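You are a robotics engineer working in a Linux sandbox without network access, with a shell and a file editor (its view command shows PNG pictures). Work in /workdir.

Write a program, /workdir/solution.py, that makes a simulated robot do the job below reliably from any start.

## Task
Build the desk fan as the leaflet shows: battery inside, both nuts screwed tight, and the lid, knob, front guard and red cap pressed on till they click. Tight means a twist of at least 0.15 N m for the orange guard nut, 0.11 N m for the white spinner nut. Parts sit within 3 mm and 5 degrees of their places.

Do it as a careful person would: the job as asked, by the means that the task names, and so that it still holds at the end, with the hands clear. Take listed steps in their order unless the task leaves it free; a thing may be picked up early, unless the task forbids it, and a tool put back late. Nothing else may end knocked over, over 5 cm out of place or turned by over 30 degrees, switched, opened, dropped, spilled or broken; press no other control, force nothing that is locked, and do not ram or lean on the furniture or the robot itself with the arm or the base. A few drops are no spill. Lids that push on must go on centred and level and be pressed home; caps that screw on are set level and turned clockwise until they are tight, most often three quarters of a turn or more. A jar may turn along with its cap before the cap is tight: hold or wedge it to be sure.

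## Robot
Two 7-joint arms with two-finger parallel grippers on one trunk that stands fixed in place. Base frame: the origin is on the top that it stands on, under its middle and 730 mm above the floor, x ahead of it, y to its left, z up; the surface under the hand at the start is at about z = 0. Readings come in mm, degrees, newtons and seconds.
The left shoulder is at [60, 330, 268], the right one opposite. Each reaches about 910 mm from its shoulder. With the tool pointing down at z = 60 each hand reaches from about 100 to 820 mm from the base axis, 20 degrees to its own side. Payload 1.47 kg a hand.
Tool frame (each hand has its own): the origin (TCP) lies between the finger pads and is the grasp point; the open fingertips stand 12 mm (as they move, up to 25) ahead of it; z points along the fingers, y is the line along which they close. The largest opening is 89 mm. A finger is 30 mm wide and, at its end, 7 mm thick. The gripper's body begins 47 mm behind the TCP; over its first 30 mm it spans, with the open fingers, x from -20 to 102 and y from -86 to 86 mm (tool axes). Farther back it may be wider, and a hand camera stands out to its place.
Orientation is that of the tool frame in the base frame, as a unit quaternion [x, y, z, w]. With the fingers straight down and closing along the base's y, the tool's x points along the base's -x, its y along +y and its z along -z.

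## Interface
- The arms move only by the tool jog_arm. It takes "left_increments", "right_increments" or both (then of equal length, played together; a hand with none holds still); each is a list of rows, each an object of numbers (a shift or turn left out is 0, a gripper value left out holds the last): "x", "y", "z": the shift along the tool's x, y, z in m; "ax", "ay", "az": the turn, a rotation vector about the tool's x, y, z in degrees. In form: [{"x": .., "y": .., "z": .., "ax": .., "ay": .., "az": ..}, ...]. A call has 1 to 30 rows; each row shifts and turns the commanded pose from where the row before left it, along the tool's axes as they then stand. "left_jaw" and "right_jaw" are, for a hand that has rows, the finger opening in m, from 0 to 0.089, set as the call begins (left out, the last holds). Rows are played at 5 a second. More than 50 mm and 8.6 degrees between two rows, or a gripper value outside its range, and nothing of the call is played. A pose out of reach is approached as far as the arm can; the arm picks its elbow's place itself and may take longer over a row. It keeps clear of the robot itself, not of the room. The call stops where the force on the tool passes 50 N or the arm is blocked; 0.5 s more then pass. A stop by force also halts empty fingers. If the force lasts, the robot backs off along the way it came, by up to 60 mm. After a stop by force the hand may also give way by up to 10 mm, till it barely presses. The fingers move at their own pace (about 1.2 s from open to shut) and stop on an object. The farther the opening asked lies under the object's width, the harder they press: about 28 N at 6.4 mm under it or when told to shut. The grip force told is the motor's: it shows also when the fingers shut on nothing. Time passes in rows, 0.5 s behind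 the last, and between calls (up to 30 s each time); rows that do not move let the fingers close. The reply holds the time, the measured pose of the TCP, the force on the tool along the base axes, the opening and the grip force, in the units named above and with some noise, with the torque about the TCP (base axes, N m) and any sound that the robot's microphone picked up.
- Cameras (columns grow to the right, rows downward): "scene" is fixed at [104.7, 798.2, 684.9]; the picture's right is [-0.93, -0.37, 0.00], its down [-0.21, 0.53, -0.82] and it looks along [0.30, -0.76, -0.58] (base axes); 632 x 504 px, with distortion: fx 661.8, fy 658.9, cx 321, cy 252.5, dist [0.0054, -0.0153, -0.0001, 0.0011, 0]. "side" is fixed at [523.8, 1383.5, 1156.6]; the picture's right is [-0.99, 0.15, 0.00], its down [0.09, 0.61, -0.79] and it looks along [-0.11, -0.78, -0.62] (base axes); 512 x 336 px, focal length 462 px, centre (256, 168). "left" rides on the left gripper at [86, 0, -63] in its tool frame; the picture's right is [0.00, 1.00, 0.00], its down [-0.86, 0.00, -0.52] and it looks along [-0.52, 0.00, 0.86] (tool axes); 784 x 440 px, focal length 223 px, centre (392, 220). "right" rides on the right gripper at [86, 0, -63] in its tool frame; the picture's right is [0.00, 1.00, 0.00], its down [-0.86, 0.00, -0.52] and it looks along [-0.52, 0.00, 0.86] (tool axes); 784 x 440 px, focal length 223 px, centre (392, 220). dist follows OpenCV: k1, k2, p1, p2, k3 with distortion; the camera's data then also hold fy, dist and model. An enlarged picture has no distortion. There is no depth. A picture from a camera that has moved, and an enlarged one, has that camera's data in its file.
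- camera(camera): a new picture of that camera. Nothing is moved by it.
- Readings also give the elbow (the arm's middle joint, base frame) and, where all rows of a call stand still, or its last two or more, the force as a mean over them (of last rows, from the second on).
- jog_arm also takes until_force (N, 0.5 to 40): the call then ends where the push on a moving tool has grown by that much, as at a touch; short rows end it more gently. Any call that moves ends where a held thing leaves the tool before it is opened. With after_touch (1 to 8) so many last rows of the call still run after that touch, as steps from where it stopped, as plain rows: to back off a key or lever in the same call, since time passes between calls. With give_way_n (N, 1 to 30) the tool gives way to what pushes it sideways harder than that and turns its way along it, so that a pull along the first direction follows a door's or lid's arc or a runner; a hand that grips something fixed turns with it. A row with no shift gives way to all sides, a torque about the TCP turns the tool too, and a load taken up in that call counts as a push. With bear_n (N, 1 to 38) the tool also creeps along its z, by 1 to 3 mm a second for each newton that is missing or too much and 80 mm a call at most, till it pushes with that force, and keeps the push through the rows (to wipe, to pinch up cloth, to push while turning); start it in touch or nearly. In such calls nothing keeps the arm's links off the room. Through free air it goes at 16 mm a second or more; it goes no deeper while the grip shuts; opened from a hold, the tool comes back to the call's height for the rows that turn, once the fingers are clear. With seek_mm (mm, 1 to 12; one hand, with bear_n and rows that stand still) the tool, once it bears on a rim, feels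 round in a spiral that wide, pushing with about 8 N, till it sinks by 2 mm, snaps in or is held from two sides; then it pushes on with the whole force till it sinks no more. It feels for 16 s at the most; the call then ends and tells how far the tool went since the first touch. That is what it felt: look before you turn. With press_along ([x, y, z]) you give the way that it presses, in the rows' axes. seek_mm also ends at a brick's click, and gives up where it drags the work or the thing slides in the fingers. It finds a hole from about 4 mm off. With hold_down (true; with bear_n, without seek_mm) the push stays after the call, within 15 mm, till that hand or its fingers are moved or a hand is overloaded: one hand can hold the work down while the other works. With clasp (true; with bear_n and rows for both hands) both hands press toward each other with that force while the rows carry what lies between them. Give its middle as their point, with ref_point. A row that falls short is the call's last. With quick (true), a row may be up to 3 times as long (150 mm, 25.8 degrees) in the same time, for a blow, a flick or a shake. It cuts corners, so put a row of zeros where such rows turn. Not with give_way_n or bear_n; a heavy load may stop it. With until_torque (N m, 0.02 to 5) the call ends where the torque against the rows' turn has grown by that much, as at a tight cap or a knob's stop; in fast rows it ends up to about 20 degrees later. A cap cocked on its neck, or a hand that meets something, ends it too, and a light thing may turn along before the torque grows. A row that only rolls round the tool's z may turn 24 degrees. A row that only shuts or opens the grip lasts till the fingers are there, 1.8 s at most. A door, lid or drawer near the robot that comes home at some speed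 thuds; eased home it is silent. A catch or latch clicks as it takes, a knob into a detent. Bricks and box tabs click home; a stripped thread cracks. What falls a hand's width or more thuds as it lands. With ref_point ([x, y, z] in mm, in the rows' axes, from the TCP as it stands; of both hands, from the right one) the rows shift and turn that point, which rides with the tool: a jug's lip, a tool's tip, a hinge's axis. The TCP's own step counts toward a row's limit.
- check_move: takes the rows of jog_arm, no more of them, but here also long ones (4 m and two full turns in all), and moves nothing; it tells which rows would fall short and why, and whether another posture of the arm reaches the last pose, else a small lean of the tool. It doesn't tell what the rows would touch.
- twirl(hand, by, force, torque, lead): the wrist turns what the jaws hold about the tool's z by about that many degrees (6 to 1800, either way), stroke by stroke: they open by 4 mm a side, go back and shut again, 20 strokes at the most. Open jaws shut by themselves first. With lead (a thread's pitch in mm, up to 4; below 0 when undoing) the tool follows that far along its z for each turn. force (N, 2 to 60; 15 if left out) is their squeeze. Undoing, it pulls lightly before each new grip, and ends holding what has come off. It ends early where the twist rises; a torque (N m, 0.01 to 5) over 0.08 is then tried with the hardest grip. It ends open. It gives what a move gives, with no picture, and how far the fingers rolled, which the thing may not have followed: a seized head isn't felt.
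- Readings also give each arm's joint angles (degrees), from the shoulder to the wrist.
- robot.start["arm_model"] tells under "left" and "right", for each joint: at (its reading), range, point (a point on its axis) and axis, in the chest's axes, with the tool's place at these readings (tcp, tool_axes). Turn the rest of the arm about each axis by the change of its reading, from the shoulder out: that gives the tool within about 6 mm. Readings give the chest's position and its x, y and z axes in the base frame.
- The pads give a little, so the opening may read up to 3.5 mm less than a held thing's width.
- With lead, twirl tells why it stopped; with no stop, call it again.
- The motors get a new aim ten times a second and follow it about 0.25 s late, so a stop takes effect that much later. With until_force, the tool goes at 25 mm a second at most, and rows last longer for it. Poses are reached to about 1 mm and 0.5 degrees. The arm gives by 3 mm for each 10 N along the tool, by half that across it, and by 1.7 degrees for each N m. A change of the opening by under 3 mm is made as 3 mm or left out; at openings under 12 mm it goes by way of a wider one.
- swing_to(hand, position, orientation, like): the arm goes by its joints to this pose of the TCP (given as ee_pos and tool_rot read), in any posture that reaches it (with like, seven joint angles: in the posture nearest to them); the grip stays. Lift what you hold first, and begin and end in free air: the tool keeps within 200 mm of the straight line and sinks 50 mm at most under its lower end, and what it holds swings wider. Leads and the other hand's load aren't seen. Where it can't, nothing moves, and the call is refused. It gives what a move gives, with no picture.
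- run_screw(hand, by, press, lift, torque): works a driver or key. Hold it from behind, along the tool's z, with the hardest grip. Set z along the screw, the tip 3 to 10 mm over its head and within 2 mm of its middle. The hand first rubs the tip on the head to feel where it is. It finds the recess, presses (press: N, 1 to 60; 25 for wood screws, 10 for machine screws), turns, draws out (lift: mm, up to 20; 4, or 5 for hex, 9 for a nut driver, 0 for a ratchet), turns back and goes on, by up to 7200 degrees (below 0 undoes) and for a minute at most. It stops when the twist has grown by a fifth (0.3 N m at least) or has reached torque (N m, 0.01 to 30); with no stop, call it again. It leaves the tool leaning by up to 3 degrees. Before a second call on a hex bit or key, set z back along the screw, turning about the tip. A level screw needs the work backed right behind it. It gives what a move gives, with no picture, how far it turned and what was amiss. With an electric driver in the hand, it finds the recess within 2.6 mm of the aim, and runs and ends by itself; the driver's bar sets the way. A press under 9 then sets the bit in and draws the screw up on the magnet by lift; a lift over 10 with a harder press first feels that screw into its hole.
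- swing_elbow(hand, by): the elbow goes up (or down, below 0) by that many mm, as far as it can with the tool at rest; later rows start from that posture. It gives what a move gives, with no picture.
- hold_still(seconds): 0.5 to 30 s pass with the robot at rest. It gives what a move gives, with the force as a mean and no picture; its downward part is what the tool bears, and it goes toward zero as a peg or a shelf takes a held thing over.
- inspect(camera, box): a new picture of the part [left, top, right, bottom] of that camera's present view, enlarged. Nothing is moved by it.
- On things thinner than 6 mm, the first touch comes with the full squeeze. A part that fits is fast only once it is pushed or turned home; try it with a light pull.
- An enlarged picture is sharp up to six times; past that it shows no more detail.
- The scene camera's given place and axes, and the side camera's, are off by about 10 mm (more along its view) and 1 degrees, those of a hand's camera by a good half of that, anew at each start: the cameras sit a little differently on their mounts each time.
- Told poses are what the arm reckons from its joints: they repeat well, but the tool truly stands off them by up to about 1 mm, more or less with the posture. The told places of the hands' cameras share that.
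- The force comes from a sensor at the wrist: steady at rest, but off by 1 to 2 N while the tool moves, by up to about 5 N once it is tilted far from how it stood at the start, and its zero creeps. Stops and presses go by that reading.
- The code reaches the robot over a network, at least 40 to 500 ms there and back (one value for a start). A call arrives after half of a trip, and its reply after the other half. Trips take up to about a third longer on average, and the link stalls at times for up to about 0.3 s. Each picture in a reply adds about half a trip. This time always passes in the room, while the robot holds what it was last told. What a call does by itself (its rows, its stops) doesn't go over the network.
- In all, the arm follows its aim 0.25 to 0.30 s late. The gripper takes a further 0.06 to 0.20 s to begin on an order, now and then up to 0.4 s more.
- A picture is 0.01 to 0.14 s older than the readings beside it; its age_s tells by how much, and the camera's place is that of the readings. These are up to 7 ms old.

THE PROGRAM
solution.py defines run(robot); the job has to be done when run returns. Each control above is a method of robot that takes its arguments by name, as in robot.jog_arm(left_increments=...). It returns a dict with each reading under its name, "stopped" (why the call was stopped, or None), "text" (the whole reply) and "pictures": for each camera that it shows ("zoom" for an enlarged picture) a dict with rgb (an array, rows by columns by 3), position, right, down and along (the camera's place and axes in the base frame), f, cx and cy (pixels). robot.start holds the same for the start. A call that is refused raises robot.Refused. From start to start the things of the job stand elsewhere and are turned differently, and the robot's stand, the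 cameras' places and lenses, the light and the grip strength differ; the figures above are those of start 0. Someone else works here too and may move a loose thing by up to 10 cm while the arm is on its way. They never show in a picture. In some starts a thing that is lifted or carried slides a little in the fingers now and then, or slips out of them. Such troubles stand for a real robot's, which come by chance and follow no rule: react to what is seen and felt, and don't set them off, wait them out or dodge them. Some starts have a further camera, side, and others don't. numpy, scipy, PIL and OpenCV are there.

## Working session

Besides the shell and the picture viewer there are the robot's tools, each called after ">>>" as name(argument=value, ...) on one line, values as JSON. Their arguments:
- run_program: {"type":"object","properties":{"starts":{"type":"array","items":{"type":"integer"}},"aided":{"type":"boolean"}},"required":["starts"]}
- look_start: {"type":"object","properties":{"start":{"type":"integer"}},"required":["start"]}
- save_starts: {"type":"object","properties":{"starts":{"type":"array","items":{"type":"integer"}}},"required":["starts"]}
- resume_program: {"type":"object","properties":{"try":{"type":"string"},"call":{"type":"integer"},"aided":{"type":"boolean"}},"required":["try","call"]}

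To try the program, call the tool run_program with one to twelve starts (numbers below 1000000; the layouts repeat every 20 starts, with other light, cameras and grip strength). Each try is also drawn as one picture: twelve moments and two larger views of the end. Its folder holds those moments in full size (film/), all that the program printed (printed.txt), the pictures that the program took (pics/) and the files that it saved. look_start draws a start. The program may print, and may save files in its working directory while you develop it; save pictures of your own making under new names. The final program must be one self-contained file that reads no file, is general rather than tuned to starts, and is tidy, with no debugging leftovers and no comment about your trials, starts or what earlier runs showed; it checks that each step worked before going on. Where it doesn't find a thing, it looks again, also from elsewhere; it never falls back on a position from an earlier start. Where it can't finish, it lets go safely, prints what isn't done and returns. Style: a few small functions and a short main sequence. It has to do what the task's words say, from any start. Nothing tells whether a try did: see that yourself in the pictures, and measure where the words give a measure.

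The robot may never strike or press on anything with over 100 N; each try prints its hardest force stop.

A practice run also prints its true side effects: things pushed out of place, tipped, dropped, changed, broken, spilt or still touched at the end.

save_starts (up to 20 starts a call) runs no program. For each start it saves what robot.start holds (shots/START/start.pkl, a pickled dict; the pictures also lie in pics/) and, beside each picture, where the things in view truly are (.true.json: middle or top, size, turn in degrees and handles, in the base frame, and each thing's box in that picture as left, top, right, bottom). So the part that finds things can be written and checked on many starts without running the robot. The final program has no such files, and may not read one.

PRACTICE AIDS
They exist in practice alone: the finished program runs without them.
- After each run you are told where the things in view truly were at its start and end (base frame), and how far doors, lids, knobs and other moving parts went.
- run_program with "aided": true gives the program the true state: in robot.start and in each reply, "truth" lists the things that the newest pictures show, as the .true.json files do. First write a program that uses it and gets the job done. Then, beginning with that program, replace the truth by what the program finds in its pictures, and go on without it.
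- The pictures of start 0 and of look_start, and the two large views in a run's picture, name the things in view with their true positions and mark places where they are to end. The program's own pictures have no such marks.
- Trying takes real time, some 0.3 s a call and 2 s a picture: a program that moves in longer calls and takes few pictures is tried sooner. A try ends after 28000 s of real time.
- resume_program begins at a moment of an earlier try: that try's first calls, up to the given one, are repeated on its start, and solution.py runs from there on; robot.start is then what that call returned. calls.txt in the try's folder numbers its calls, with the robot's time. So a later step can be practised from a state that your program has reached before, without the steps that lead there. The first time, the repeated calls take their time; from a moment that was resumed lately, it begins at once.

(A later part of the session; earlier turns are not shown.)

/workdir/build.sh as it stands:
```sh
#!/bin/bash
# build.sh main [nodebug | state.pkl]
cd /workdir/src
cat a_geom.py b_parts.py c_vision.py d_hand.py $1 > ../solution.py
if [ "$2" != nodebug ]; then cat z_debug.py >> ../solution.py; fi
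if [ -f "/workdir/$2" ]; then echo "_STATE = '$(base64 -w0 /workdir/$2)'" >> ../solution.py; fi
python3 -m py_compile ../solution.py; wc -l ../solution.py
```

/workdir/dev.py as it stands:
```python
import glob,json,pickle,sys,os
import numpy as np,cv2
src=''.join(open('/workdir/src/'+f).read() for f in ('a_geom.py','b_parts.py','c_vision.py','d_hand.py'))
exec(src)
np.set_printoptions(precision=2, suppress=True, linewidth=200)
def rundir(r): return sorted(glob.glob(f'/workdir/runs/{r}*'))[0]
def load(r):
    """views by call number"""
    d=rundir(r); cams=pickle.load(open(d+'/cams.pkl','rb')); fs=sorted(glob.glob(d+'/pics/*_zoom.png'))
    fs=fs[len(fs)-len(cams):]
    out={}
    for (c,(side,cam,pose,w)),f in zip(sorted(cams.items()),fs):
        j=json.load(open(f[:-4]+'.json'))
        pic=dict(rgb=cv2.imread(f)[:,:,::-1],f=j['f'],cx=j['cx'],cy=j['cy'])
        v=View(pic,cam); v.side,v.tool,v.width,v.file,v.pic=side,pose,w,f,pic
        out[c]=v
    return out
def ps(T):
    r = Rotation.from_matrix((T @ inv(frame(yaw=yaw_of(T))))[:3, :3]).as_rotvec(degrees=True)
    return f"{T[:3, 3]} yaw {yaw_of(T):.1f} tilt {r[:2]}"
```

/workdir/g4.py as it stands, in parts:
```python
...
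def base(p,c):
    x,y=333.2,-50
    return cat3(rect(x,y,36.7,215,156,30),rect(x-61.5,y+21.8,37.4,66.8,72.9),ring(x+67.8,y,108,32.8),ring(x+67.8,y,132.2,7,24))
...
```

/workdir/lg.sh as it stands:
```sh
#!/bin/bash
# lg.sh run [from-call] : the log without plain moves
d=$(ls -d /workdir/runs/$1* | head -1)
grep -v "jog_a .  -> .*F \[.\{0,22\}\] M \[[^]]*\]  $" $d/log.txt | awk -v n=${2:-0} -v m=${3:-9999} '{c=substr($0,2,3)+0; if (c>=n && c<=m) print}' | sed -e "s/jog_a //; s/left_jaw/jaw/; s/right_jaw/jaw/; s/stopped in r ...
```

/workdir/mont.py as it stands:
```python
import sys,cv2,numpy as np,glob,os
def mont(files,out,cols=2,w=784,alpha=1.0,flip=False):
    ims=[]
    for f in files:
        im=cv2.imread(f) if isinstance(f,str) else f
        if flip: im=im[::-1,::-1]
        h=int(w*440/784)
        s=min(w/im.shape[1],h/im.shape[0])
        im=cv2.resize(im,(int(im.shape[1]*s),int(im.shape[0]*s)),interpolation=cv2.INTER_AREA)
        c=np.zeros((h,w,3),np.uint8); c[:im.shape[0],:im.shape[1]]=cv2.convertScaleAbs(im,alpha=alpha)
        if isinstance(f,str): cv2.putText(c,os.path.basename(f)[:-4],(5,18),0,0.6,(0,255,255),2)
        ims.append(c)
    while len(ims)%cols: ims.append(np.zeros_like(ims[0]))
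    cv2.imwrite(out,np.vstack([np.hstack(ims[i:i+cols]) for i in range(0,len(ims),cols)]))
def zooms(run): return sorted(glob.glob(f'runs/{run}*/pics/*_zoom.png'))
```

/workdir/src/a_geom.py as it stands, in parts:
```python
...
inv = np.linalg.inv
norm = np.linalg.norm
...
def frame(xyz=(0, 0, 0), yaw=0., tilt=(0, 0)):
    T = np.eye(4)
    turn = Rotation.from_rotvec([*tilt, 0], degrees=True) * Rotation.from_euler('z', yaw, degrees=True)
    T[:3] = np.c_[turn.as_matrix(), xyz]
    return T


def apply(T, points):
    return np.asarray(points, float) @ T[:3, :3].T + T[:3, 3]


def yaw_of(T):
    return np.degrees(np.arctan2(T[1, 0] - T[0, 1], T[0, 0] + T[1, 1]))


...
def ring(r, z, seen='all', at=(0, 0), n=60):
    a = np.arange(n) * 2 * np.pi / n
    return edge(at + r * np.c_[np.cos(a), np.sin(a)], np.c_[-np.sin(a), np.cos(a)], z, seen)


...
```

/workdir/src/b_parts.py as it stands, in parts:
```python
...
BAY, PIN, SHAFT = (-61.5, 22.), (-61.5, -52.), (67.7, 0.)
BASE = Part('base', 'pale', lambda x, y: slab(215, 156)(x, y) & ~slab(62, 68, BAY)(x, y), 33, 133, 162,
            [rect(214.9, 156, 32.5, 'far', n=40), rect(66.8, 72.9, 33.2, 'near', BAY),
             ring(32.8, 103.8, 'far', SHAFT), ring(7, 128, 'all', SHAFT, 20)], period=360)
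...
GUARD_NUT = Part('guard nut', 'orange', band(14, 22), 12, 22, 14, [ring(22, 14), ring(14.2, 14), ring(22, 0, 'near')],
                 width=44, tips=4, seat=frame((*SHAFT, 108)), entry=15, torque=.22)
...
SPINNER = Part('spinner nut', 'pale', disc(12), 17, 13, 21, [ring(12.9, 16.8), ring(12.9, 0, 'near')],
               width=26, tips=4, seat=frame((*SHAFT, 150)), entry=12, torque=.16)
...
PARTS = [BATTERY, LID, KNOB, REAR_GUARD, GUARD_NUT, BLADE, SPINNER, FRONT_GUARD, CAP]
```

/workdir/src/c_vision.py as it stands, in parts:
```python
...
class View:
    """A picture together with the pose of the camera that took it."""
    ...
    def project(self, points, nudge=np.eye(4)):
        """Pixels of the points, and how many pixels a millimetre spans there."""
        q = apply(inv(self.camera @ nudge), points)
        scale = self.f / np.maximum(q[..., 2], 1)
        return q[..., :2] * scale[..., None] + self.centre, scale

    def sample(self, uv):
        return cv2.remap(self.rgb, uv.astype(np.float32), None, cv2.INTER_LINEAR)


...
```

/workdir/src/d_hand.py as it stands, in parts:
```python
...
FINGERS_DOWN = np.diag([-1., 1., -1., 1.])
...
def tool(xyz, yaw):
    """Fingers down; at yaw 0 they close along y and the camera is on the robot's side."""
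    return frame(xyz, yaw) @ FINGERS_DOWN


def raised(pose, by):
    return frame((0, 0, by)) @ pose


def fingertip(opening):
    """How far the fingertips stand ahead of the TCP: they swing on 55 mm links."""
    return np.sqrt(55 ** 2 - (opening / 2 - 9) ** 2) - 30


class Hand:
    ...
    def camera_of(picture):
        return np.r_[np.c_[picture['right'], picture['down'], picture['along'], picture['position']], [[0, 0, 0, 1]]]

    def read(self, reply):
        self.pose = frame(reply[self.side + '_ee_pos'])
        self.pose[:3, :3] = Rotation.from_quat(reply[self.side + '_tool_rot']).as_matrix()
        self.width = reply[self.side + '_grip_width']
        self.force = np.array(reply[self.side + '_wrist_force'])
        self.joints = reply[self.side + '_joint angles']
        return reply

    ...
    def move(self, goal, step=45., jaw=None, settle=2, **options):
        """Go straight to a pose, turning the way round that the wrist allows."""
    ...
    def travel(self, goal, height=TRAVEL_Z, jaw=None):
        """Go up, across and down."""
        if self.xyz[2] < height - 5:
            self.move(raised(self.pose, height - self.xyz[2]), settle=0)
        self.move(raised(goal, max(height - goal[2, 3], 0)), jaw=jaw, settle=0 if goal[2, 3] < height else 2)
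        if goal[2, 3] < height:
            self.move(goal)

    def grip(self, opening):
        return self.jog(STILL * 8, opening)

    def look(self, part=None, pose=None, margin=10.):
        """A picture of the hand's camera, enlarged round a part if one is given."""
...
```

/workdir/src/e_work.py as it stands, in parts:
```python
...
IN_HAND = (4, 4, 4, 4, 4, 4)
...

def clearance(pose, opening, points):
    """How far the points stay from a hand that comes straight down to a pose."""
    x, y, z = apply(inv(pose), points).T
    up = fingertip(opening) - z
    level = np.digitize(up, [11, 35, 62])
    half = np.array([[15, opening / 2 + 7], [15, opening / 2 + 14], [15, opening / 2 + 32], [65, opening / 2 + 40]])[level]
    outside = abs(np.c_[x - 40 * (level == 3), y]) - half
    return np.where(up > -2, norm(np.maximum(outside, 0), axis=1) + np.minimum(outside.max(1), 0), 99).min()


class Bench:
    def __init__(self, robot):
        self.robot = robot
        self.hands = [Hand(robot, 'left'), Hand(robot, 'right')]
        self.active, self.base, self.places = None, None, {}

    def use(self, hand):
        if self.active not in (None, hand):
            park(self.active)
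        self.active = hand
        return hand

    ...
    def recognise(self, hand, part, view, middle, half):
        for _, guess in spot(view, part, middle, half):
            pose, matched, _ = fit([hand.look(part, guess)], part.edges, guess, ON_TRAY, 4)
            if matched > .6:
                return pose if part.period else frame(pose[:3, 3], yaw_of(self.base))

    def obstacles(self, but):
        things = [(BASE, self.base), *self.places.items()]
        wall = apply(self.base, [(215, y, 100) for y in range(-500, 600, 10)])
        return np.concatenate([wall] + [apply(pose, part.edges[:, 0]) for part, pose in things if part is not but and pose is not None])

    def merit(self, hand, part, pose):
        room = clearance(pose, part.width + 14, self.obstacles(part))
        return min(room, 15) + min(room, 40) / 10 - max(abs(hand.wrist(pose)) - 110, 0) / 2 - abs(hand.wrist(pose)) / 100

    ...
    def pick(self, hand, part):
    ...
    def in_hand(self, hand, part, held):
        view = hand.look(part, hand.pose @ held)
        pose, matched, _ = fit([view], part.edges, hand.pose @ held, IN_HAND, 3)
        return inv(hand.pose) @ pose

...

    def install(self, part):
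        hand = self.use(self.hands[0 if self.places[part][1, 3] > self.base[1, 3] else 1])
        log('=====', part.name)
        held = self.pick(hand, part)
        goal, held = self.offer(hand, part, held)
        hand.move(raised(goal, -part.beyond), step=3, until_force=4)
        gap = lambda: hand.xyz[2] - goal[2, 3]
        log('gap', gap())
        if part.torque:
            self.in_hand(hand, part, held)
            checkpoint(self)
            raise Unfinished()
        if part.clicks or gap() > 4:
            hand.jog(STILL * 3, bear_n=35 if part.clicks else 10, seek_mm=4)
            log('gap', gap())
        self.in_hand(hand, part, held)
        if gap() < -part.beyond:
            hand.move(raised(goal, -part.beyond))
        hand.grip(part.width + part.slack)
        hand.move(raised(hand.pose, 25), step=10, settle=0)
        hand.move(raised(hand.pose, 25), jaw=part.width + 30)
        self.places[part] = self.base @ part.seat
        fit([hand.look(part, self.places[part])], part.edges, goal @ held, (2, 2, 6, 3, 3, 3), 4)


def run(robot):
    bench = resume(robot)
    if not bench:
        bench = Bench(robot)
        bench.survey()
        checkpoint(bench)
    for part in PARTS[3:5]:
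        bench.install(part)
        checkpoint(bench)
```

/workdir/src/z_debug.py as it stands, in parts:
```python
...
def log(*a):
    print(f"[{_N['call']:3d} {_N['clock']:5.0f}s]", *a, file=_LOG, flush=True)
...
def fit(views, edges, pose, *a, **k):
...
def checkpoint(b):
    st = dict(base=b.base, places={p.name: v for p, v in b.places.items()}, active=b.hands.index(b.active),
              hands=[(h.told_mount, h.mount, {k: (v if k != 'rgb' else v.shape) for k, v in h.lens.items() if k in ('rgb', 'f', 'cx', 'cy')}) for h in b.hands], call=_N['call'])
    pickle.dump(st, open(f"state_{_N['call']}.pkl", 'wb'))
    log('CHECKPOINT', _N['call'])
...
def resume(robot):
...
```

View /workdir/v/a.png

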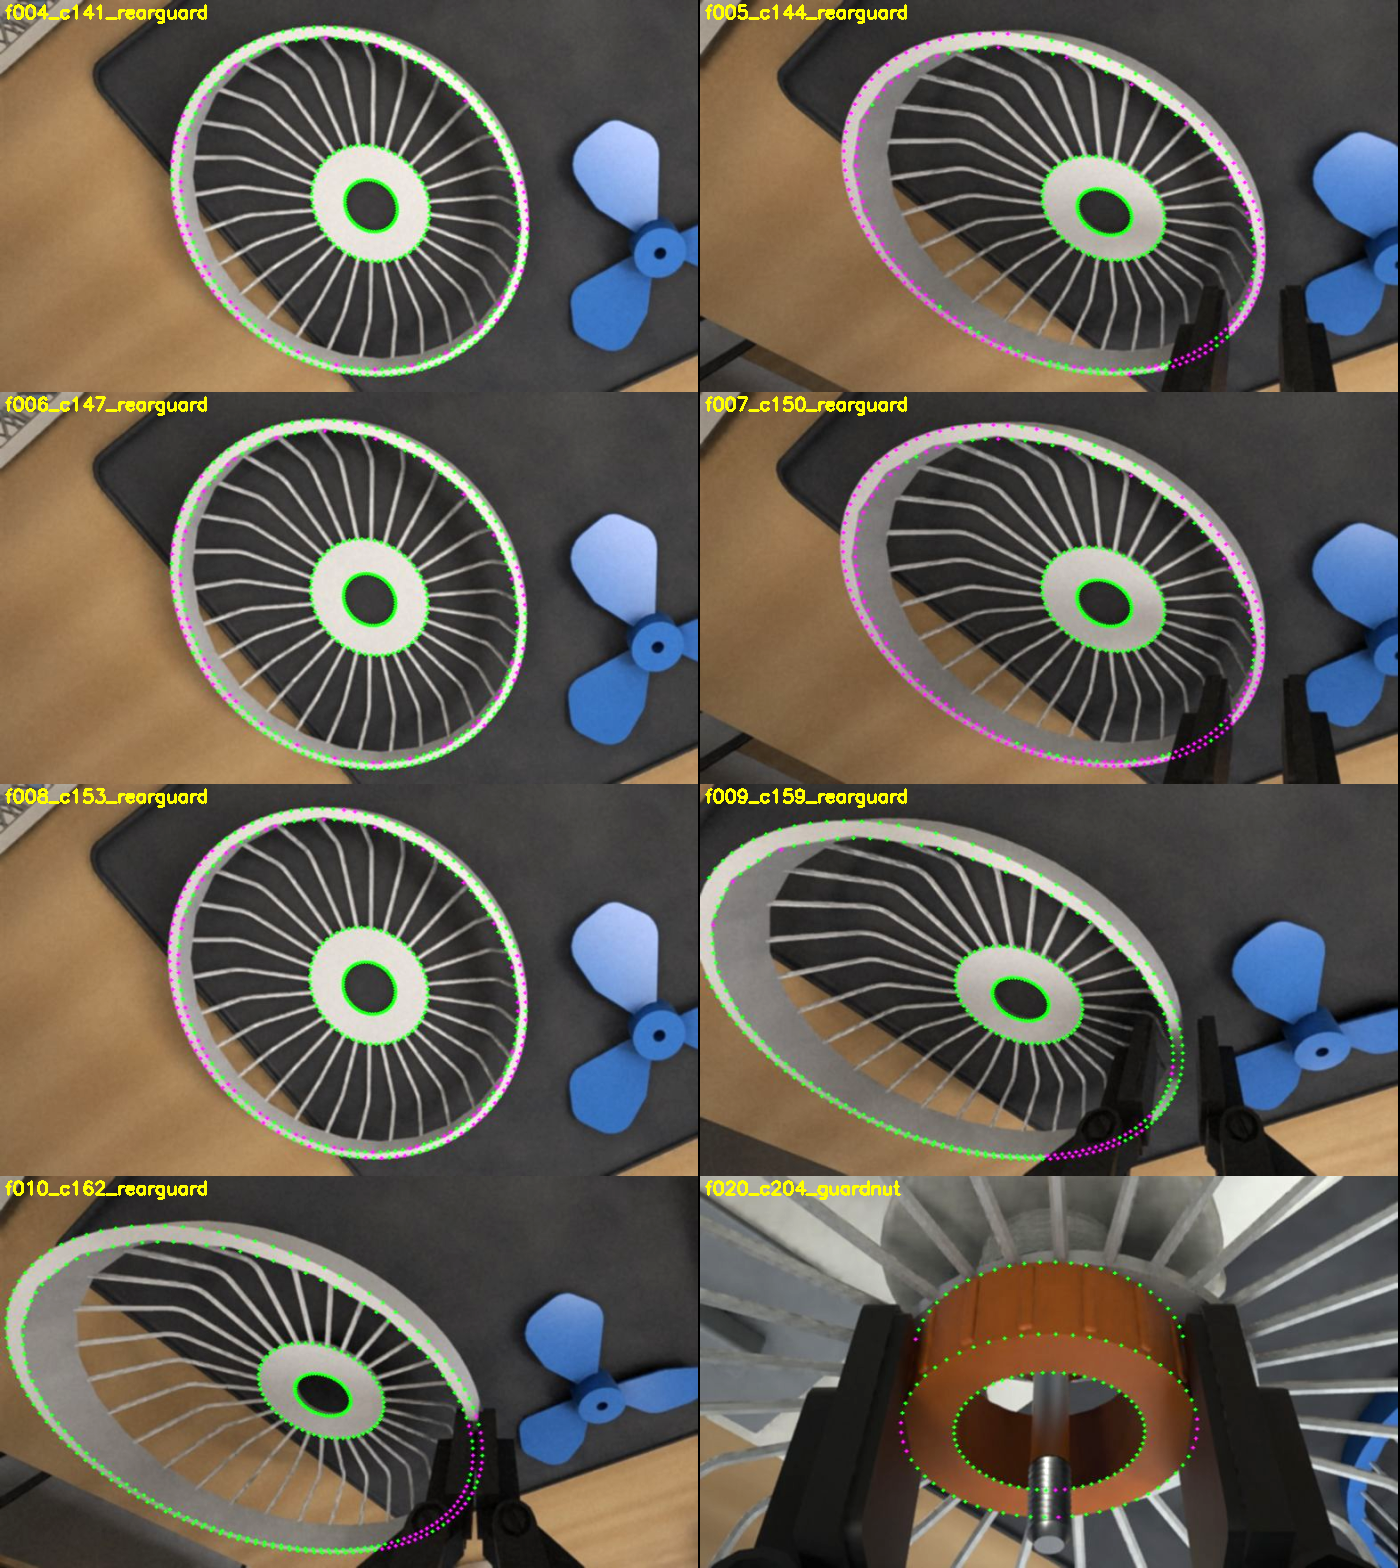

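```bash
cd /workdir && sed -n '/^\[17[0-9]/,$p' runs/013_start0/log.txt | grep jog | cut -c1-150; python3 -c "
from mont import *
import glob
f=sorted(glob.glob('runs/013_start0/f0*'))
mont([f[12],f[13],f[17],f[18]]+sorted(glob.glob('runs/013_start0/film/*'))[-4:],'v/a.png',cols=2,w=700,alpha=1.2)
"
```

```text
[170   298s] jog_a l  -> [357.3, -123.2, 186.2] y147.2 t0.8 j7 24 w 2.9 24.6 F [0.5, -0.1, -0.6] M [-0.01, 0.09, 0.01]  
[171   299s] jog_a l  -> [357.8, -121.8, 186.0] y147.2 t0.8 j7 24 w 2.9 24.4 F [0.4, -0.1, -0.6] M [-0.01, 0.07, 0.01]  
[172   301s] jog_a l  -> [356.9, -122.2, 185.7] y146.8 t0.8 j7 24 w 2.9 25.6 F [0.5, -0.1, -0.8] M [-0.02, 0.1, 0.0]  
[173   304s] jog_a l {'until_force': 4} -> [357.2, -123.5, 162.7] y146.8 t0.9 j7 24 w 3.2 24.7 F [0.0, 0.0, 1.0] M [0.08, 0.04, 0.05] stopped in row 1
[175   307s] jog_a l {'left_jaw': 0.012} -> [357.2, -123.6, 162.8] y146.8 t0.9 j7 24 w 11.9 0.3 F [0.4, -0.2, 0.1] M [0.06, 0.06, 0.02]  
[176   309s] jog_a l  -> [357.5, -124.0, 187.8] y146.8 t0.9 j7 24 w 11.9 0.0 F [0.5, -0.2, -0.2] M [0.03, 0.07, 0.01]  
[177   310s] jog_a l {'left_jaw': 0.034} -> [357.4, -123.4, 212.7] y146.8 t0.9 j7 24 w 33.9 0.0 F [0.2, -0.4, -0.3] M [0.06, 0.04, 0.0]  
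[179   312s] jog_a l  -> [357.1, -123.2, 270.5] y146.8 t0.8 j7 24 w 33.9 0.1 F [0.3, -0.6, -0.2] M [0.08, 0.03, 0.01]  
[180   317s] jog_a l  -> [320.5, 419.9, 289.7] y-89.9 t0.3 j7 89 w 33.9 0.0 F [0.3, -0.3, 0.1] M [0.04, 0.05, 0.01]  
[181   319s] jog_a r {'right_jaw': 0.058} -> [373.4, -184.5, 270.7] y105.1 t0.3 j7 97 w 56.3 0.0 F [0.2, -0.2, 0.4] M [0.05, 0.02, 0.0]  
[182   322s] jog_a r  -> [373.0, -184.1, 76.1] y105.1 t0.4 j7 98 w 56.3 0.1 F [0.4, 0.1, 0.6] M [0.0, 0.05, 0.01]  
[184   323s] jog_a r  -> [376.9, -182.9, 50.5] y105.0 t1.4 j7 98 w 56.3 0.1 F [-1.6, -1.5, 11.8] M [0.69, -0.05, 0.19]  
[185   325s] jog_a r  -> [376.6, -183.6, 49.1] y105.1 t0.9 j7 98 w 56.3 0.0 F [-0.9, -2.8, 20.1] M [1.2, 0.05, 0.22]  
[186   327s] jog_a r  -> [368.7, -186.3, 36.8] y104.5 t2.3 j7 104 w 56.3 0.0 F [0.2, 0.0, 0.7] M [0.0, 0.03, 0.02]  
[187   328s] jog_a r  -> [374.2, -184.0, 45.4] y105.2 t0.4 j7 100 w 56.3 0.1 F [0.3, 0.1, 0.5] M [-0.03, 0.04, 0.0]  
[188   330s] jog_a r {'until_force': 5} -> [373.6, -184.2, 31.5] y104.7 t0.3 j7 101 w 56.3 0.1 F [0.5, -0.3, 0.4] M [0.06, 0.08, 0.01]  
[190   333s] jog_a r {'right_jaw': 0.037} -> [373.6, -184.2, 31.6] y104.7 t0.3 j7 101 w 42.3 21.5 F [0.6, -0.3, 0.7] M [0.07, 0.07, 0.01]  
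[191   335s] jog_a r  -> [373.5, -183.7, 61.3] y104.7 t0.3 j7 99 w 42.3 22.0 F [0.5, 0.2, 0.3] M [-0.01, 0.07, -0.01]  
[193   337s] jog_a r  -> [373.3, -184.6, 269.5] y104.7 t0.3 j7 98 w 42.3 21.4 F [0.1, 0.2, 0.2] M [-0.03, 0.01, 0.0]  
[194   342s] jog_a r  -> [401.0, -50.5, 271.0] y-135.5 t0.4 j7 -6 w 42.3 21.1 F [0.3, -0.1, 0.4] M [0.02, 0.04, 0.01]  
[195   344s] jog_a r  -> [401.4, -51.5, 173.3] y-136.1 t0.4 j7 -5 w 42.3 21.8 F [0.3, 0.0, 0.6] M [0.0, 0.04, 0.01]  
[198   346s] jog_a r  -> [401.5, -49.8, 162.4] y-135.1 t0.1 j7 -6 w 42.3 21.2 F [-0.8, -1.8, 11.2] M [0.0, 0.14, 0.03]  
[199   348s] jog_a r  -> [402.3, -49.0, 162.5] y-135.0 t0.5 j7 -5 w 42.3 21.7 F [-2.1, -4.4, 19.6] M [0.02, 0.16, 0.04]  
[200   349s] jog_a r  -> [402.3, -49.3, 159.6] y-135.0 t0.3 j7 -6 w 42.3 21.4 F [-1.3, -3.0, 24.1] M [0.07, 0.06, 0.01]  
[201   351s] jog_a r  -> [402.2, -49.1, 159.4] y-135.0 t0.2 j7 -6 w 42.3 21.8 F [0.3, -2.5, 27.4] M [0.11, 0.03, 0.0]  
[202   353s] jog_a r  -> [401.9, -49.0, 159.2] y-135.1 t0.4 j7 -5 w 42.3 21.2 F [1.2, -0.8, 31.0] M [0.15, 0.0, 0.01]  
[203   354s] jog_a r {'until_force': 4} -> [401.4, -49.3, 159.7] y-135.1 t0.5 j7 -5 w 42.3 20.8 F [-0.5, -0.7, 3.6] M [-0.01, 0.09, 0.02] stopped in r
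```

View /workdir/v/a.png

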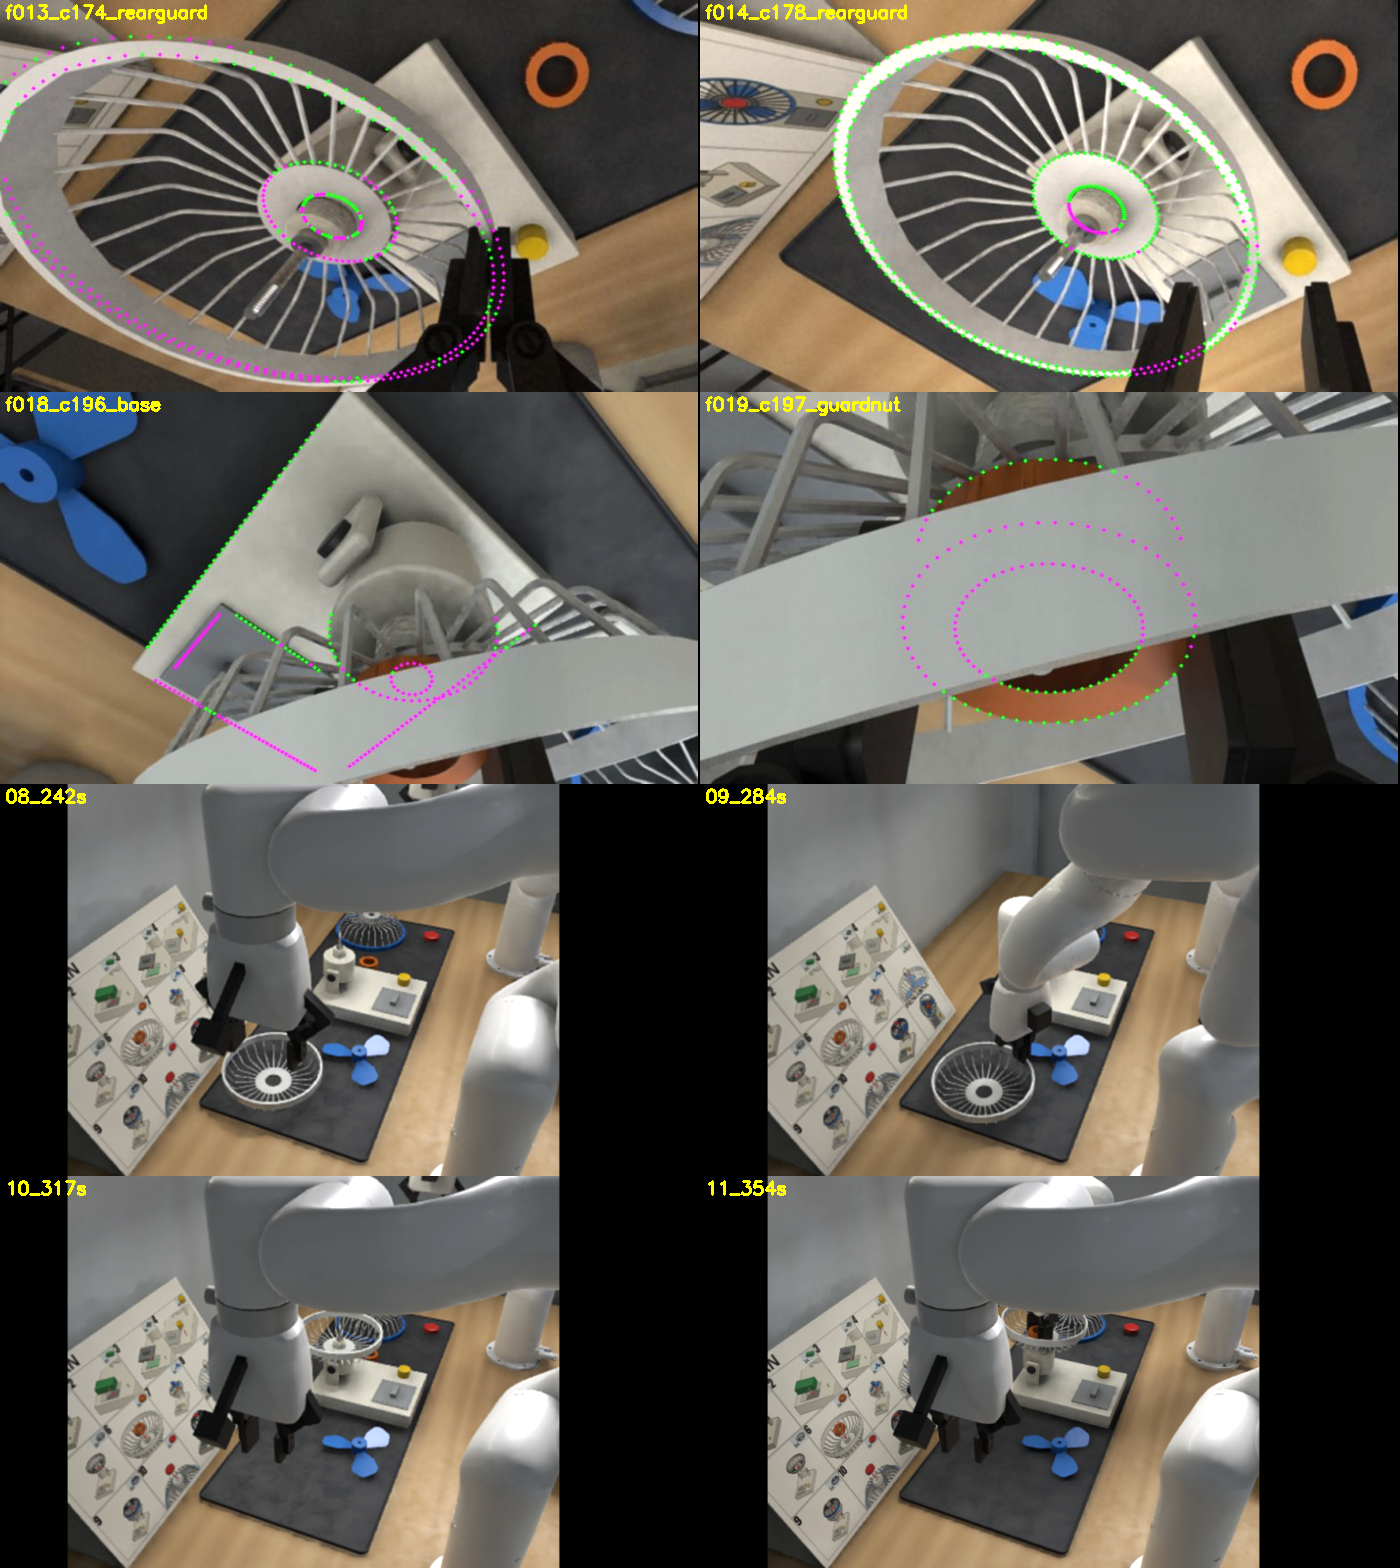

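```bash
cd /workdir && cat > src/e_exp2.py <<'EOF'

def run(robot):
    L, R = Hand(robot, 'left'), Hand(robot, 'right')
    g = tool((300, 420, 200), 90) @ frame(tilt=(0, 59))
    L.travel(tool((300, 420, 270), -90))
    g = frame((330, 300, 270), -90) @ FINGERS_DOWN @ frame(tilt=(0, -59))
    L.move(g)
    L.read(L.robot.hold_still(seconds=.5))
    log(L.pose, L.pose @ L.mount)
    out = []
    for yaw in (90, 135, 180, 225, 270, 315):
        R.move(tool((330, -170, 230), yaw), jaw=58)
        v = robot.inspect(camera='left', box=[262, 147, 522, 293])['pictures']['zoom']
        out.append((R.pose.copy(), v))
    pickle.dump(out, open('shape.pkl', 'wb'))
EOF
./build.sh e_exp2.py
```

```text
440 ../solution.py
```

>>> run_program(starts=[0], aided=true)

```text
start 0: the program ran to its end; ended at 37 s after 17 calls; force stops 0; side effects: none; picture: runs/014_start0/film.png
truly, at the start (base frame, mm): desk fan base middle [334.0, -50.0, 85.0], turned -90.0 degrees; green battery pack middle [439.0, 85.0, 14.0], turned 0.0 degrees; white rear guard middle [418.0, 232.0, 24.0], turned -90.0 degrees; blue fan blade middle [290.0, 111.0, 15.0], turned -120.0 degrees; grey battery lid middle [274.0, -202.0, 14.0], turned -90.0 degrees; yellow speed knob middle [264.0, -290.0, 13.0], turned -90.0 degrees; orange guard nut middle [374.0, -185.0, 11.0], turned -90.0 degrees; white spinner nut middle [449.0, -185.0, 15.0], turned -90.0 degrees; blue rimmed front guard middle [416.0, -332.0, 33.0], turned -90.0 degrees; red centre cap middle [264.0, -360.0, 13.0], turned -90.0 degrees; black parts tray middle [364.0, -50.0, 4.0], turned -90.0 degrees; fan leaflet middle [632.0, 278.0, 133.0], turned -89.0 degrees
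truly, at the end (base frame, mm): desk fan base middle [334.0, -50.0, 85.0], turned -90.0 degrees; green battery pack middle [439.0, 85.0, 14.0], turned 0.0 degrees; white rear guard middle [418.0, 232.0, 24.0], turned -90.0 degrees; blue fan blade middle [290.0, 111.0, 15.0], turned -120.0 degrees; grey battery lid middle [274.0, -202.0, 14.0], turned -90.0 degrees; yellow speed knob middle [264.0, -290.0, 13.0], turned -90.0 degrees; orange guard nut middle [374.0, -185.0, 11.0], turned -90.0 degrees; white spinner nut middle [449.0, -185.0, 15.0], turned -90.0 degrees; blue rimmed front guard middle [416.0, -332.0, 33.0], turned -90.0 degrees; red centre cap middle [264.0, -360.0, 13.0], turned -90.0 degrees; black parts tray middle [364.0, -50.0, 4.0], turned -90.0 degrees; fan leaflet middle [632.0, 278.0, 133.0], turned -89.0 degrees
```

```bash
cd /workdir && python3 - <<'EOF'
exec(open('/workdir/dev.py').read())
out=pickle.load(open('runs/014_start0/shape.pkl','rb'))
st=pickle.load(open('runs/008_start0/state_35.pkl','rb')); told,mount,_=st['hands'][0]
ims=[]
for pose,pic in out:
    v=View(pic,Hand.camera_of(pic)@inv(told)@mount)
    # rectify onto the plane y=const through the TCP
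    xs=np.arange(-120,120,.5); zs=np.arange(190,-35,-.5)
    X,Z=np.meshgrid(xs,zs); P=np.dstack([pose[0,3]+X,X*0+pose[1,3],pose[2,3]+Z])
    im=cv2.convertScaleAbs(v.sample(v.project(P)[0])[:,:,::-1],alpha=2).copy()
    for x in range(-100,101,20): cv2.line(im,(240+2*x,0),(240+2*x,450),(0,0,255) if x==0 else (0,160,0),1) if x%40==0 else cv2.line(im,(240+2*x,0),(240+2*x,8),(0,160,0),1)
    for z in range(0,190,40): cv2.line(im,(0,380-2*z),(480,380-2*z),(0,160,0),1); cv2.putText(im,str(z),(2,378-2*z),0,.4,(0,255,255))
    cv2.putText(im,f'yaw {yaw_of(pose@FINGERS_DOWN):.0f}',(60,440),0,.6,(0,255,255),2)
    ims.append(im)
print(v.camera)
cv2.imwrite('v/a.png',np.vstack([np.hstack(ims[:3]),np.hstack(ims[3:])]))
EOF
```

```text
[[  1.     0.01   0.   334.25]
 [  0.    -0.01  -1.   404.4 ]
 [ -0.01   1.    -0.01 225.35]
 [  0.     0.     0.     1.  ]]
```

View /workdir/v/a.png

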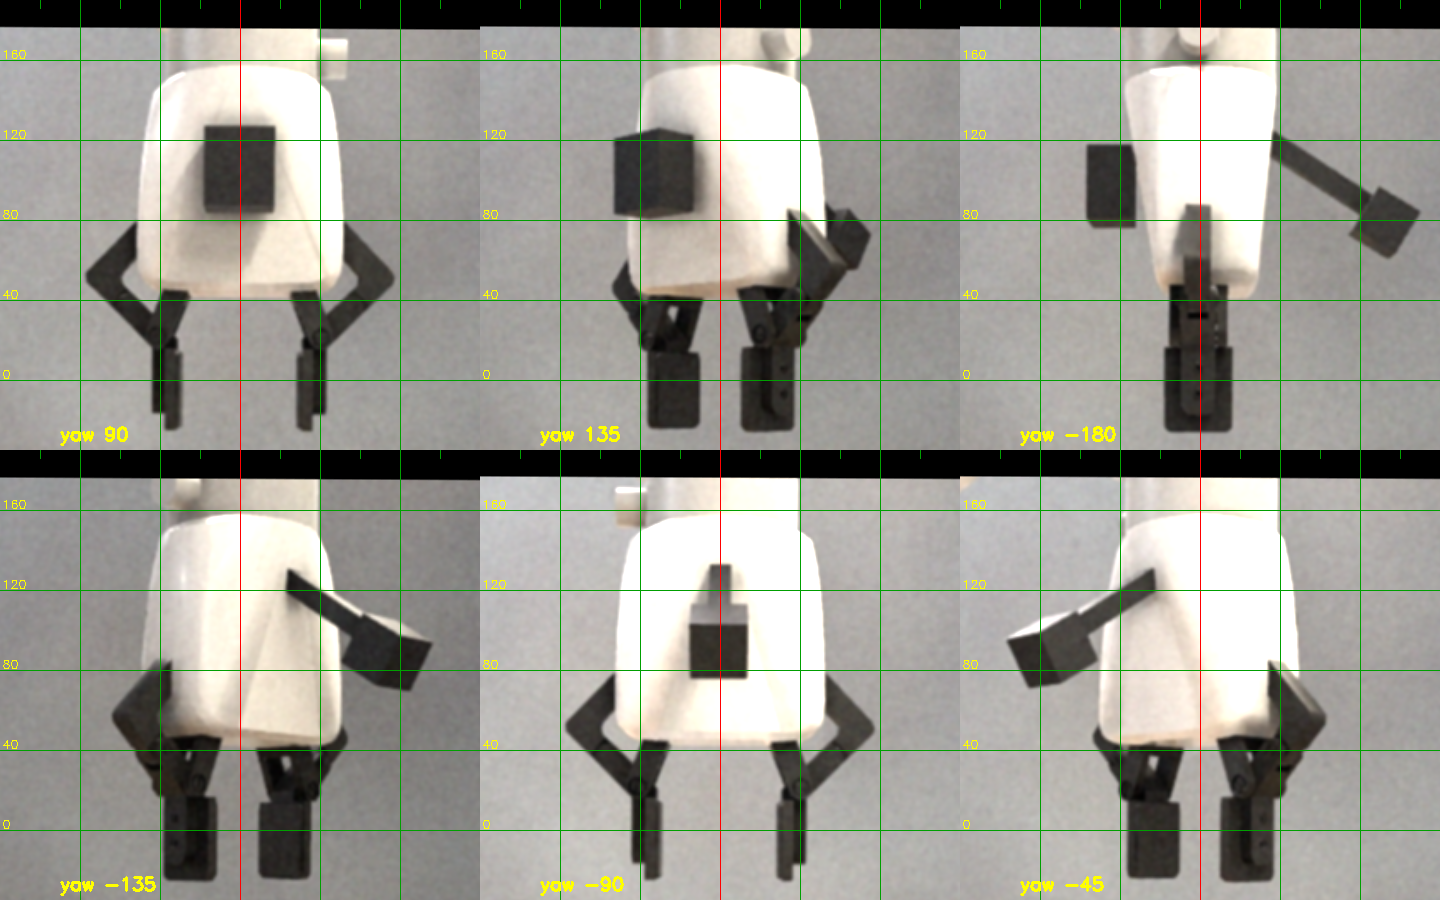

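```bash
cd /workdir && python3 - <<'EOF'
p='src/e_work.py'; s=open(p).read()
i=s.index("def clearance("); j=s.index("class Bench")
s=s[:i]+'''def clearance(pose, opening, points):
    """How far the points stay from a hand that comes to a pose along its z."""
    tips, half = fingertip(opening), opening / 2
    # Fingertips, fingers, links, body, the box on its back, and the camera: x from, x to, half width, z of the front.
    boxes = np.array([(-16, 16, half + 7, tips), (-16, 16, half + 14, tips - 8), (-14, 14, half + 25, -12),
                      (-8, 8, 58 + opening / 3, -30), (-38, 38, 52, -44), (-56, 0, 17, -76), (0, 110, 15, -60)])
    x, y, z = apply(inv(pose), points).T[:, :, None]
    outside = np.array([np.maximum(boxes[:, 0] - x, x - boxes[:, 1]), abs(y) - boxes[:, 2], 4 * (z - boxes[:, 3])])
    return (norm(np.maximum(outside, 0), axis=0) + np.minimum(outside.max(0), 0)).min()


'''+s[j:]
s=s.replace("part.edges, hand.pose @ held, IN_HAND, 3)","part.edges, hand.pose @ held, IN_HAND[:5] + (part.period and 4,), 3)")
s=s.replace("if matched > .6:\n                break","if matched > .45:\n                break")
s=s.replace('''    def install(self, part):
''','''    def set_aside(self, part):
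        hand = self.use(self.hands[0 if self.places[part][1, 3] > self.base[1, 3] else 1])
        log('===== aside', part.name)
        held = self.pick(hand, part)
        spots = apply(self.base, [(x, y * hand.sign, 0) for x in range(-80, 141, 10) for y in range(110, 341, 10)])
        points = np.r_[self.obstacles(part), apply(self.base, ring(130, 0, at=SHAFT)[:, 0])]
        room = norm(spots[:, None, :2] - points[:, :2], axis=2).min(1)
        room[norm(spots[:, :2] - apply(self.base, (*SHAFT, 0))[:2], axis=1) < 130] = 0
        for other, pose in self.places.items():
            room[norm(spots[:, :2] - pose[:2, 3], axis=1) < other.radius] = 0
        place = max((frame(spots[room.argmax()], a) for a in range(0, 360, 15)), key=lambda p: self.merit(hand, part, p @ inv(held)))
        hand.travel(raised(place @ inv(held), 10))
        hand.move(raised(place @ inv(held), -3), step=3, until_force=4)
        hand.grip(part.width + part.slack)
        hand.move(raised(hand.pose, 25), step=10, settle=0)
        self.places[part] = frame(place[:3, 3], yaw_of(self.base))

    def install(self, part):
''')
s=s.replace("    for part in PARTS[3:5]:","    bench.set_aside(GUARD_NUT)\n    bench.set_aside(SPINNER)\n    checkpoint(bench)\n    for part in PARTS[3:5]:")
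open(p,'w').write(s)
EOF
./build.sh e_work.py runs/012_start0/state_126.pkl
```

```text
605 ../solution.py
```

>>> resume_program(try="012_start0", call=126)

```text
start 0: the program crashed; ended at 394 s after 95 calls; force stops 0; side effects: fan nut is still touched; picture: runs/015_start0/film.png
truly, at the start (base frame, mm): desk fan base middle [334.0, -50.0, 85.0], turned -90.0 degrees; green battery pack middle [439.0, 85.0, 14.0], turned 0.0 degrees; white rear guard middle [418.0, 232.0, 24.0], turned -90.0 degrees; blue fan blade middle [290.0, 111.0, 15.0], turned -120.0 degrees; grey battery lid middle [274.0, -202.0, 14.0], turned -90.0 degrees; yellow speed knob middle [264.0, -290.0, 13.0], turned -90.0 degrees; orange guard nut middle [374.0, -185.0, 11.0], turned -90.0 degrees; white spinner nut middle [449.0, -185.0, 15.0], turned -90.0 degrees; blue rimmed front guard middle [416.0, -332.0, 33.0], turned -90.0 degrees; red centre cap middle [264.0, -360.0, 13.0], turned -90.0 degrees; black parts tray middle [364.0, -50.0, 4.0], turned -90.0 degrees; fan leaflet middle [632.0, 278.0, 133.0], turned -89.0 degrees
truly, at the end (base frame, mm): desk fan base middle [333.0, -50.0, 85.0], turned -90.0 degrees; white rear guard middle [401.0, -49.0, 129.0], turned -87.0 degrees; blue fan blade middle [290.0, 111.0, 15.0], turned -120.0 degrees; grey battery lid middle [272.0, -29.0, 43.0], turned -90.0 degrees; yellow speed knob middle [272.0, -103.0, 47.0], turned -90.0 degrees; orange guard nut middle [401.0, -50.0, 124.0], turned -105.0 degrees; white spinner nut middle [324.0, -221.0, 15.0], turned -180.0 degrees; blue rimmed front guard middle [416.0, -332.0, 33.0], turned -90.0 degrees; red centre cap middle [264.0, -360.0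, 13.0], turned -90.0 degrees; black parts tray middle [364.0, -50.0, 4.0], turned -90.0 degrees; fan leaflet middle [632.0, 278.0, 133.0], turned -89.0 degrees
Traceback (most recent call last):
  File "solution.py", line 583, in run
    try: _run(_Robot(robot))
         ~~~~^^^^^^^^^^^^^^^
  File "solution.py", line 522, in run
    bench.install(part)
    ~~~~~~~~~~~~~^^^^^^
  File "solution.py", line 498, in install
    raise Unfinished()
<run_path>.Unfinished
```

```bash
cd /workdir && ./lg.sh 015 185; python3 -c "
from mont import *
import glob
f=sorted(glob.glob('runs/015_start0/f0*'))
mont(f[-4:],'v/a.png',cols=2,w=700,alpha=1.2)
"
```

```text
[188 340s] fit f012 base [333.8 -49.43 4. ] yaw -0.1 tilt [0. 0.] q 0.35 moved [1.13 1.67 0. ]
[189 340s] fit f013 rear guard [399.88 -49.88 147.05] yaw 0.1 tilt [0.01 0.58] q 0.85 moved [-0.12 -0.17 -0.59]
[195 352s] l {until_force: 4} -> [361.3, -124.2, 162.5] y150.0 t0.8 j7 26 w 3.2 25.3 F [0.2, -1.3, 0.6] M [0.03, 0.02, -0.01] row 12: TOUCH 
[195 352s] gap -0.9802603326212704
[196 352s] fit f014 rear guard [401.12 -49.58 111.12] yaw -0.2 tilt [ 2.02 -0.54] q 0.80 moved [0.28 0.8 2.66]
[197 355s] l {jaw: 0.012} -> [361.4, -124.1, 162.5] y150.0 t0.8 j7 26 w 11.9 0.0 F [0.6, -0.8, 0.0] M [0.1, 0.09, 0.01] 
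[199 358s] l {jaw: 0.034} -> [361.1, -123.6, 212.3] y150.0 t0.8 j7 26 w 33.9 0.2 F [0.4, -0.7, -0.3] M [0.08, 0.05, 0.01] 
[200 358s] fit f015 rear guard [400.99 -49.43 110.33] yaw -0.2 tilt [ 0.09 -0.2 ] q 0.89 moved [-0.51 0.06 1.33]
[200 358s] CHECKPOINT 200
[202 364s] ===== guard nut
[203 368s] r {jaw: 0.058} -> [252.8, -231.0, 270.1] y-149.9 t0.3 j7 16 w 58.3 0.1 F [0.2, -0.5, 0.7] M [0.08, 0.01, 0.0] 
[205 371s] fit f016 guard nut [ 252.88 -231.45 4. ] yaw 0.2 tilt [0. 0.] q 0.99 moved [-0.27 -0.15 0. ]
[208 376s] r {until_force: 5} -> [253.1, -232.1, 31.6] y-150.0 t0.3 j7 17 w 58.3 0.1 F [0.3, -0.2, 0.6] M [0.04, 0.03, -0.01] 
[209 376s] fit f017 guard nut [ 253.31 -231.4 4.7 ] yaw 0.2 tilt [ 0.15 -0.14] q 1.00 moved [0.43 0.06 0.7 ]
[210 379s] r {jaw: 0.037} -> [253.1, -232.0, 31.7] y-150.0 t0.3 j7 17 w 42.3 21.5 F [0.2, -0.4, 0.8] M [0.05, 0.02, 0.0] 
[212 381s] fit f018 guard nut [ 252.88 -231.83 34.81] yaw 0.1 tilt [ 0.12 -0.22] q 0.93 moved [ 0.54 -0.17 0.71]
[216 388s] fit f019 base [333. -50.09 4. ] yaw 0.3 tilt [0. 0.] q 0.50 moved [-0.8 -0.66 0. ]
[217 388s] fit f020 guard nut [400.23 -49.33 146.98] yaw 0.1 tilt [-0.03 0.29] q 0.93 moved [-0.04 -0.04 -0.03]
[220 394s] r {until_force: 4} -> [400.4, -50.5, 145.1] y-150.0 t0.3 j7 9 w 42.3 21.5 F [0.4, -0.3, 1.1] M [0.02, 0.03, 0.01] row 7: TOUCH 
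[220 394s] gap 6.075821890611309
[221 394s] fit f021 guard nut [400.67 -50.13 118.17] yaw 0.1 tilt [ 0.15 -0.2 ] q 0.88 moved [0.01 0. 0.09]
[221 394s] CHECKPOINT 221
[221 394s] END real 181
```

View /workdir/v/a.png

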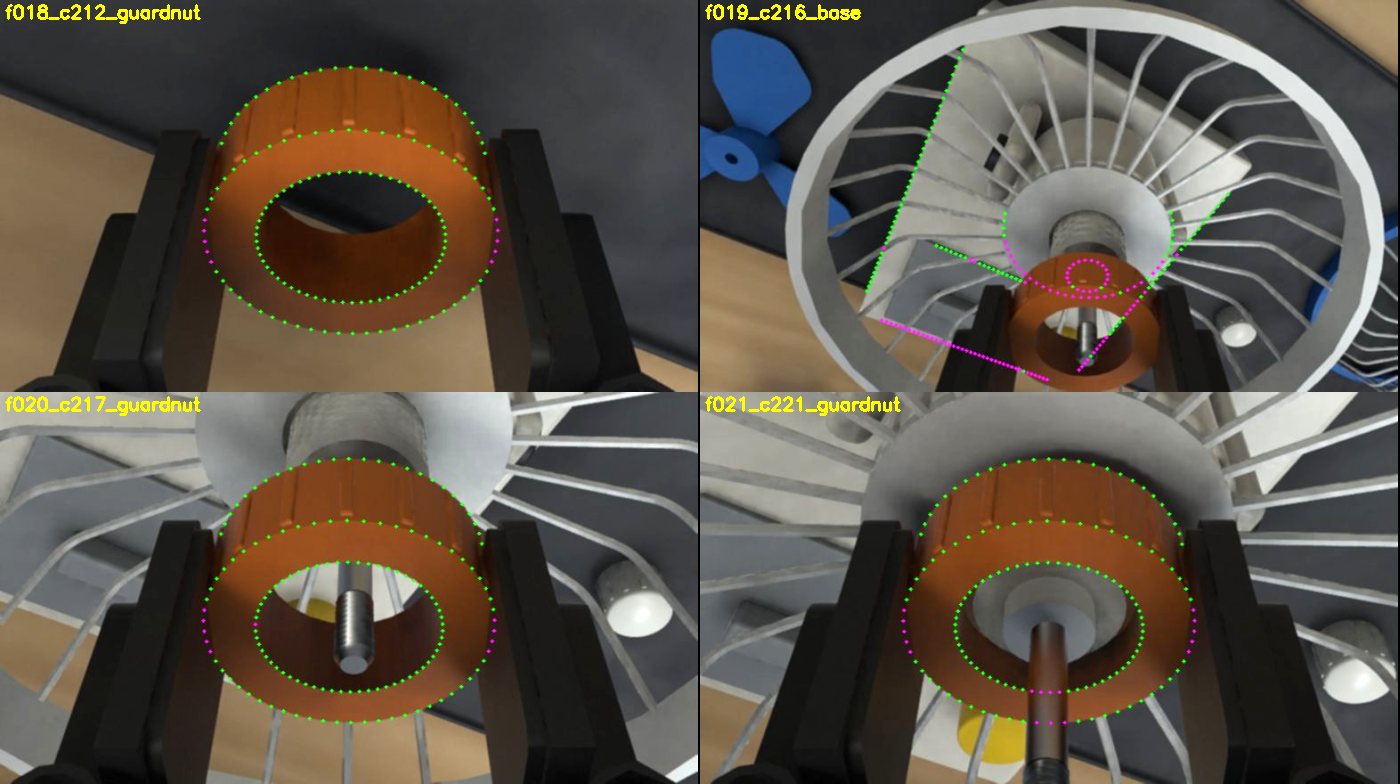

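```bash
cd /workdir && cat > src/f_try.py <<'EOF'

def run(robot):
    b = resume(robot); h = b.hands[1]; part = GUARD_NUT
    pose = frame((400.7, -50.1, 118.2))
    for i in range(5):
        r = h.read(robot.twirl(hand='right', by=360, lead=2., torque=.22))
        pose = fit([h.look(part, pose)], part.edges, pose, (2, 2, 4, 2, 2, 0), 3)[0]
        fit([h.look(BASE, b.base)], BASE.edges, b.base, (3, 3, 0, 0, 0, 5), 3)
EOF
./build.sh "e_work.py f_try.py" runs/015_start0/state_221.pkl
```

```text
613 ../solution.py
```

>>> resume_program(try="015_start0", call=221)

```text
start 0: the program ran to its end; ended at 554 s after 16 calls; force stops 0; side effects: none; picture: runs/016_start0/film.png
truly, at the start (base frame, mm): desk fan base middle [334.0, -50.0, 85.0], turned -90.0 degrees; green battery pack middle [439.0, 85.0, 14.0], turned 0.0 degrees; white rear guard middle [418.0, 232.0, 24.0], turned -90.0 degrees; blue fan blade middle [290.0, 111.0, 15.0], turned -120.0 degrees; grey battery lid middle [274.0, -202.0, 14.0], turned -90.0 degrees; yellow speed knob middle [264.0, -290.0, 13.0], turned -90.0 degrees; orange guard nut middle [374.0, -185.0, 11.0], turned -90.0 degrees; white spinner nut middle [449.0, -185.0, 15.0], turned -90.0 degrees; blue rimmed front guard middle [416.0, -332.0, 33.0], turned -90.0 degrees; red centre cap middle [264.0, -360.0, 13.0], turned -90.0 degrees; black parts tray middle [364.0, -50.0, 4.0], turned -90.0 degrees; fan leaflet middle [632.0, 278.0, 133.0], turned -89.0 degrees
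truly, at the end (base frame, mm): desk fan base middle [334.0, -50.0, 85.0], turned -90.0 degrees; white rear guard middle [401.0, -49.0, 129.0], turned -87.0 degrees; blue fan blade middle [290.0, 111.0, 15.0], turned -120.0 degrees; grey battery lid middle [272.0, -29.0, 43.0], turned -90.0 degrees; yellow speed knob middle [272.0, -103.0, 47.0], turned -90.0 degrees; orange guard nut middle [401.0, -50.0, 120.0], turned -106.0 degrees; white spinner nut middle [324.0, -221.0, 15.0], turned -180.0 degrees; blue rimmed front guard middle [416.0, -332.0, 33.0], turned -90.0 degrees; red centre cap middle [264.0, -360.0, 13.0], turned -90.0 degrees; black parts tray middle [364.0, -50.0, 4.0], turned -90.0 degrees; fan leaflet middle [632.0, 278.0, 133.0], turned -89.0 degrees
```

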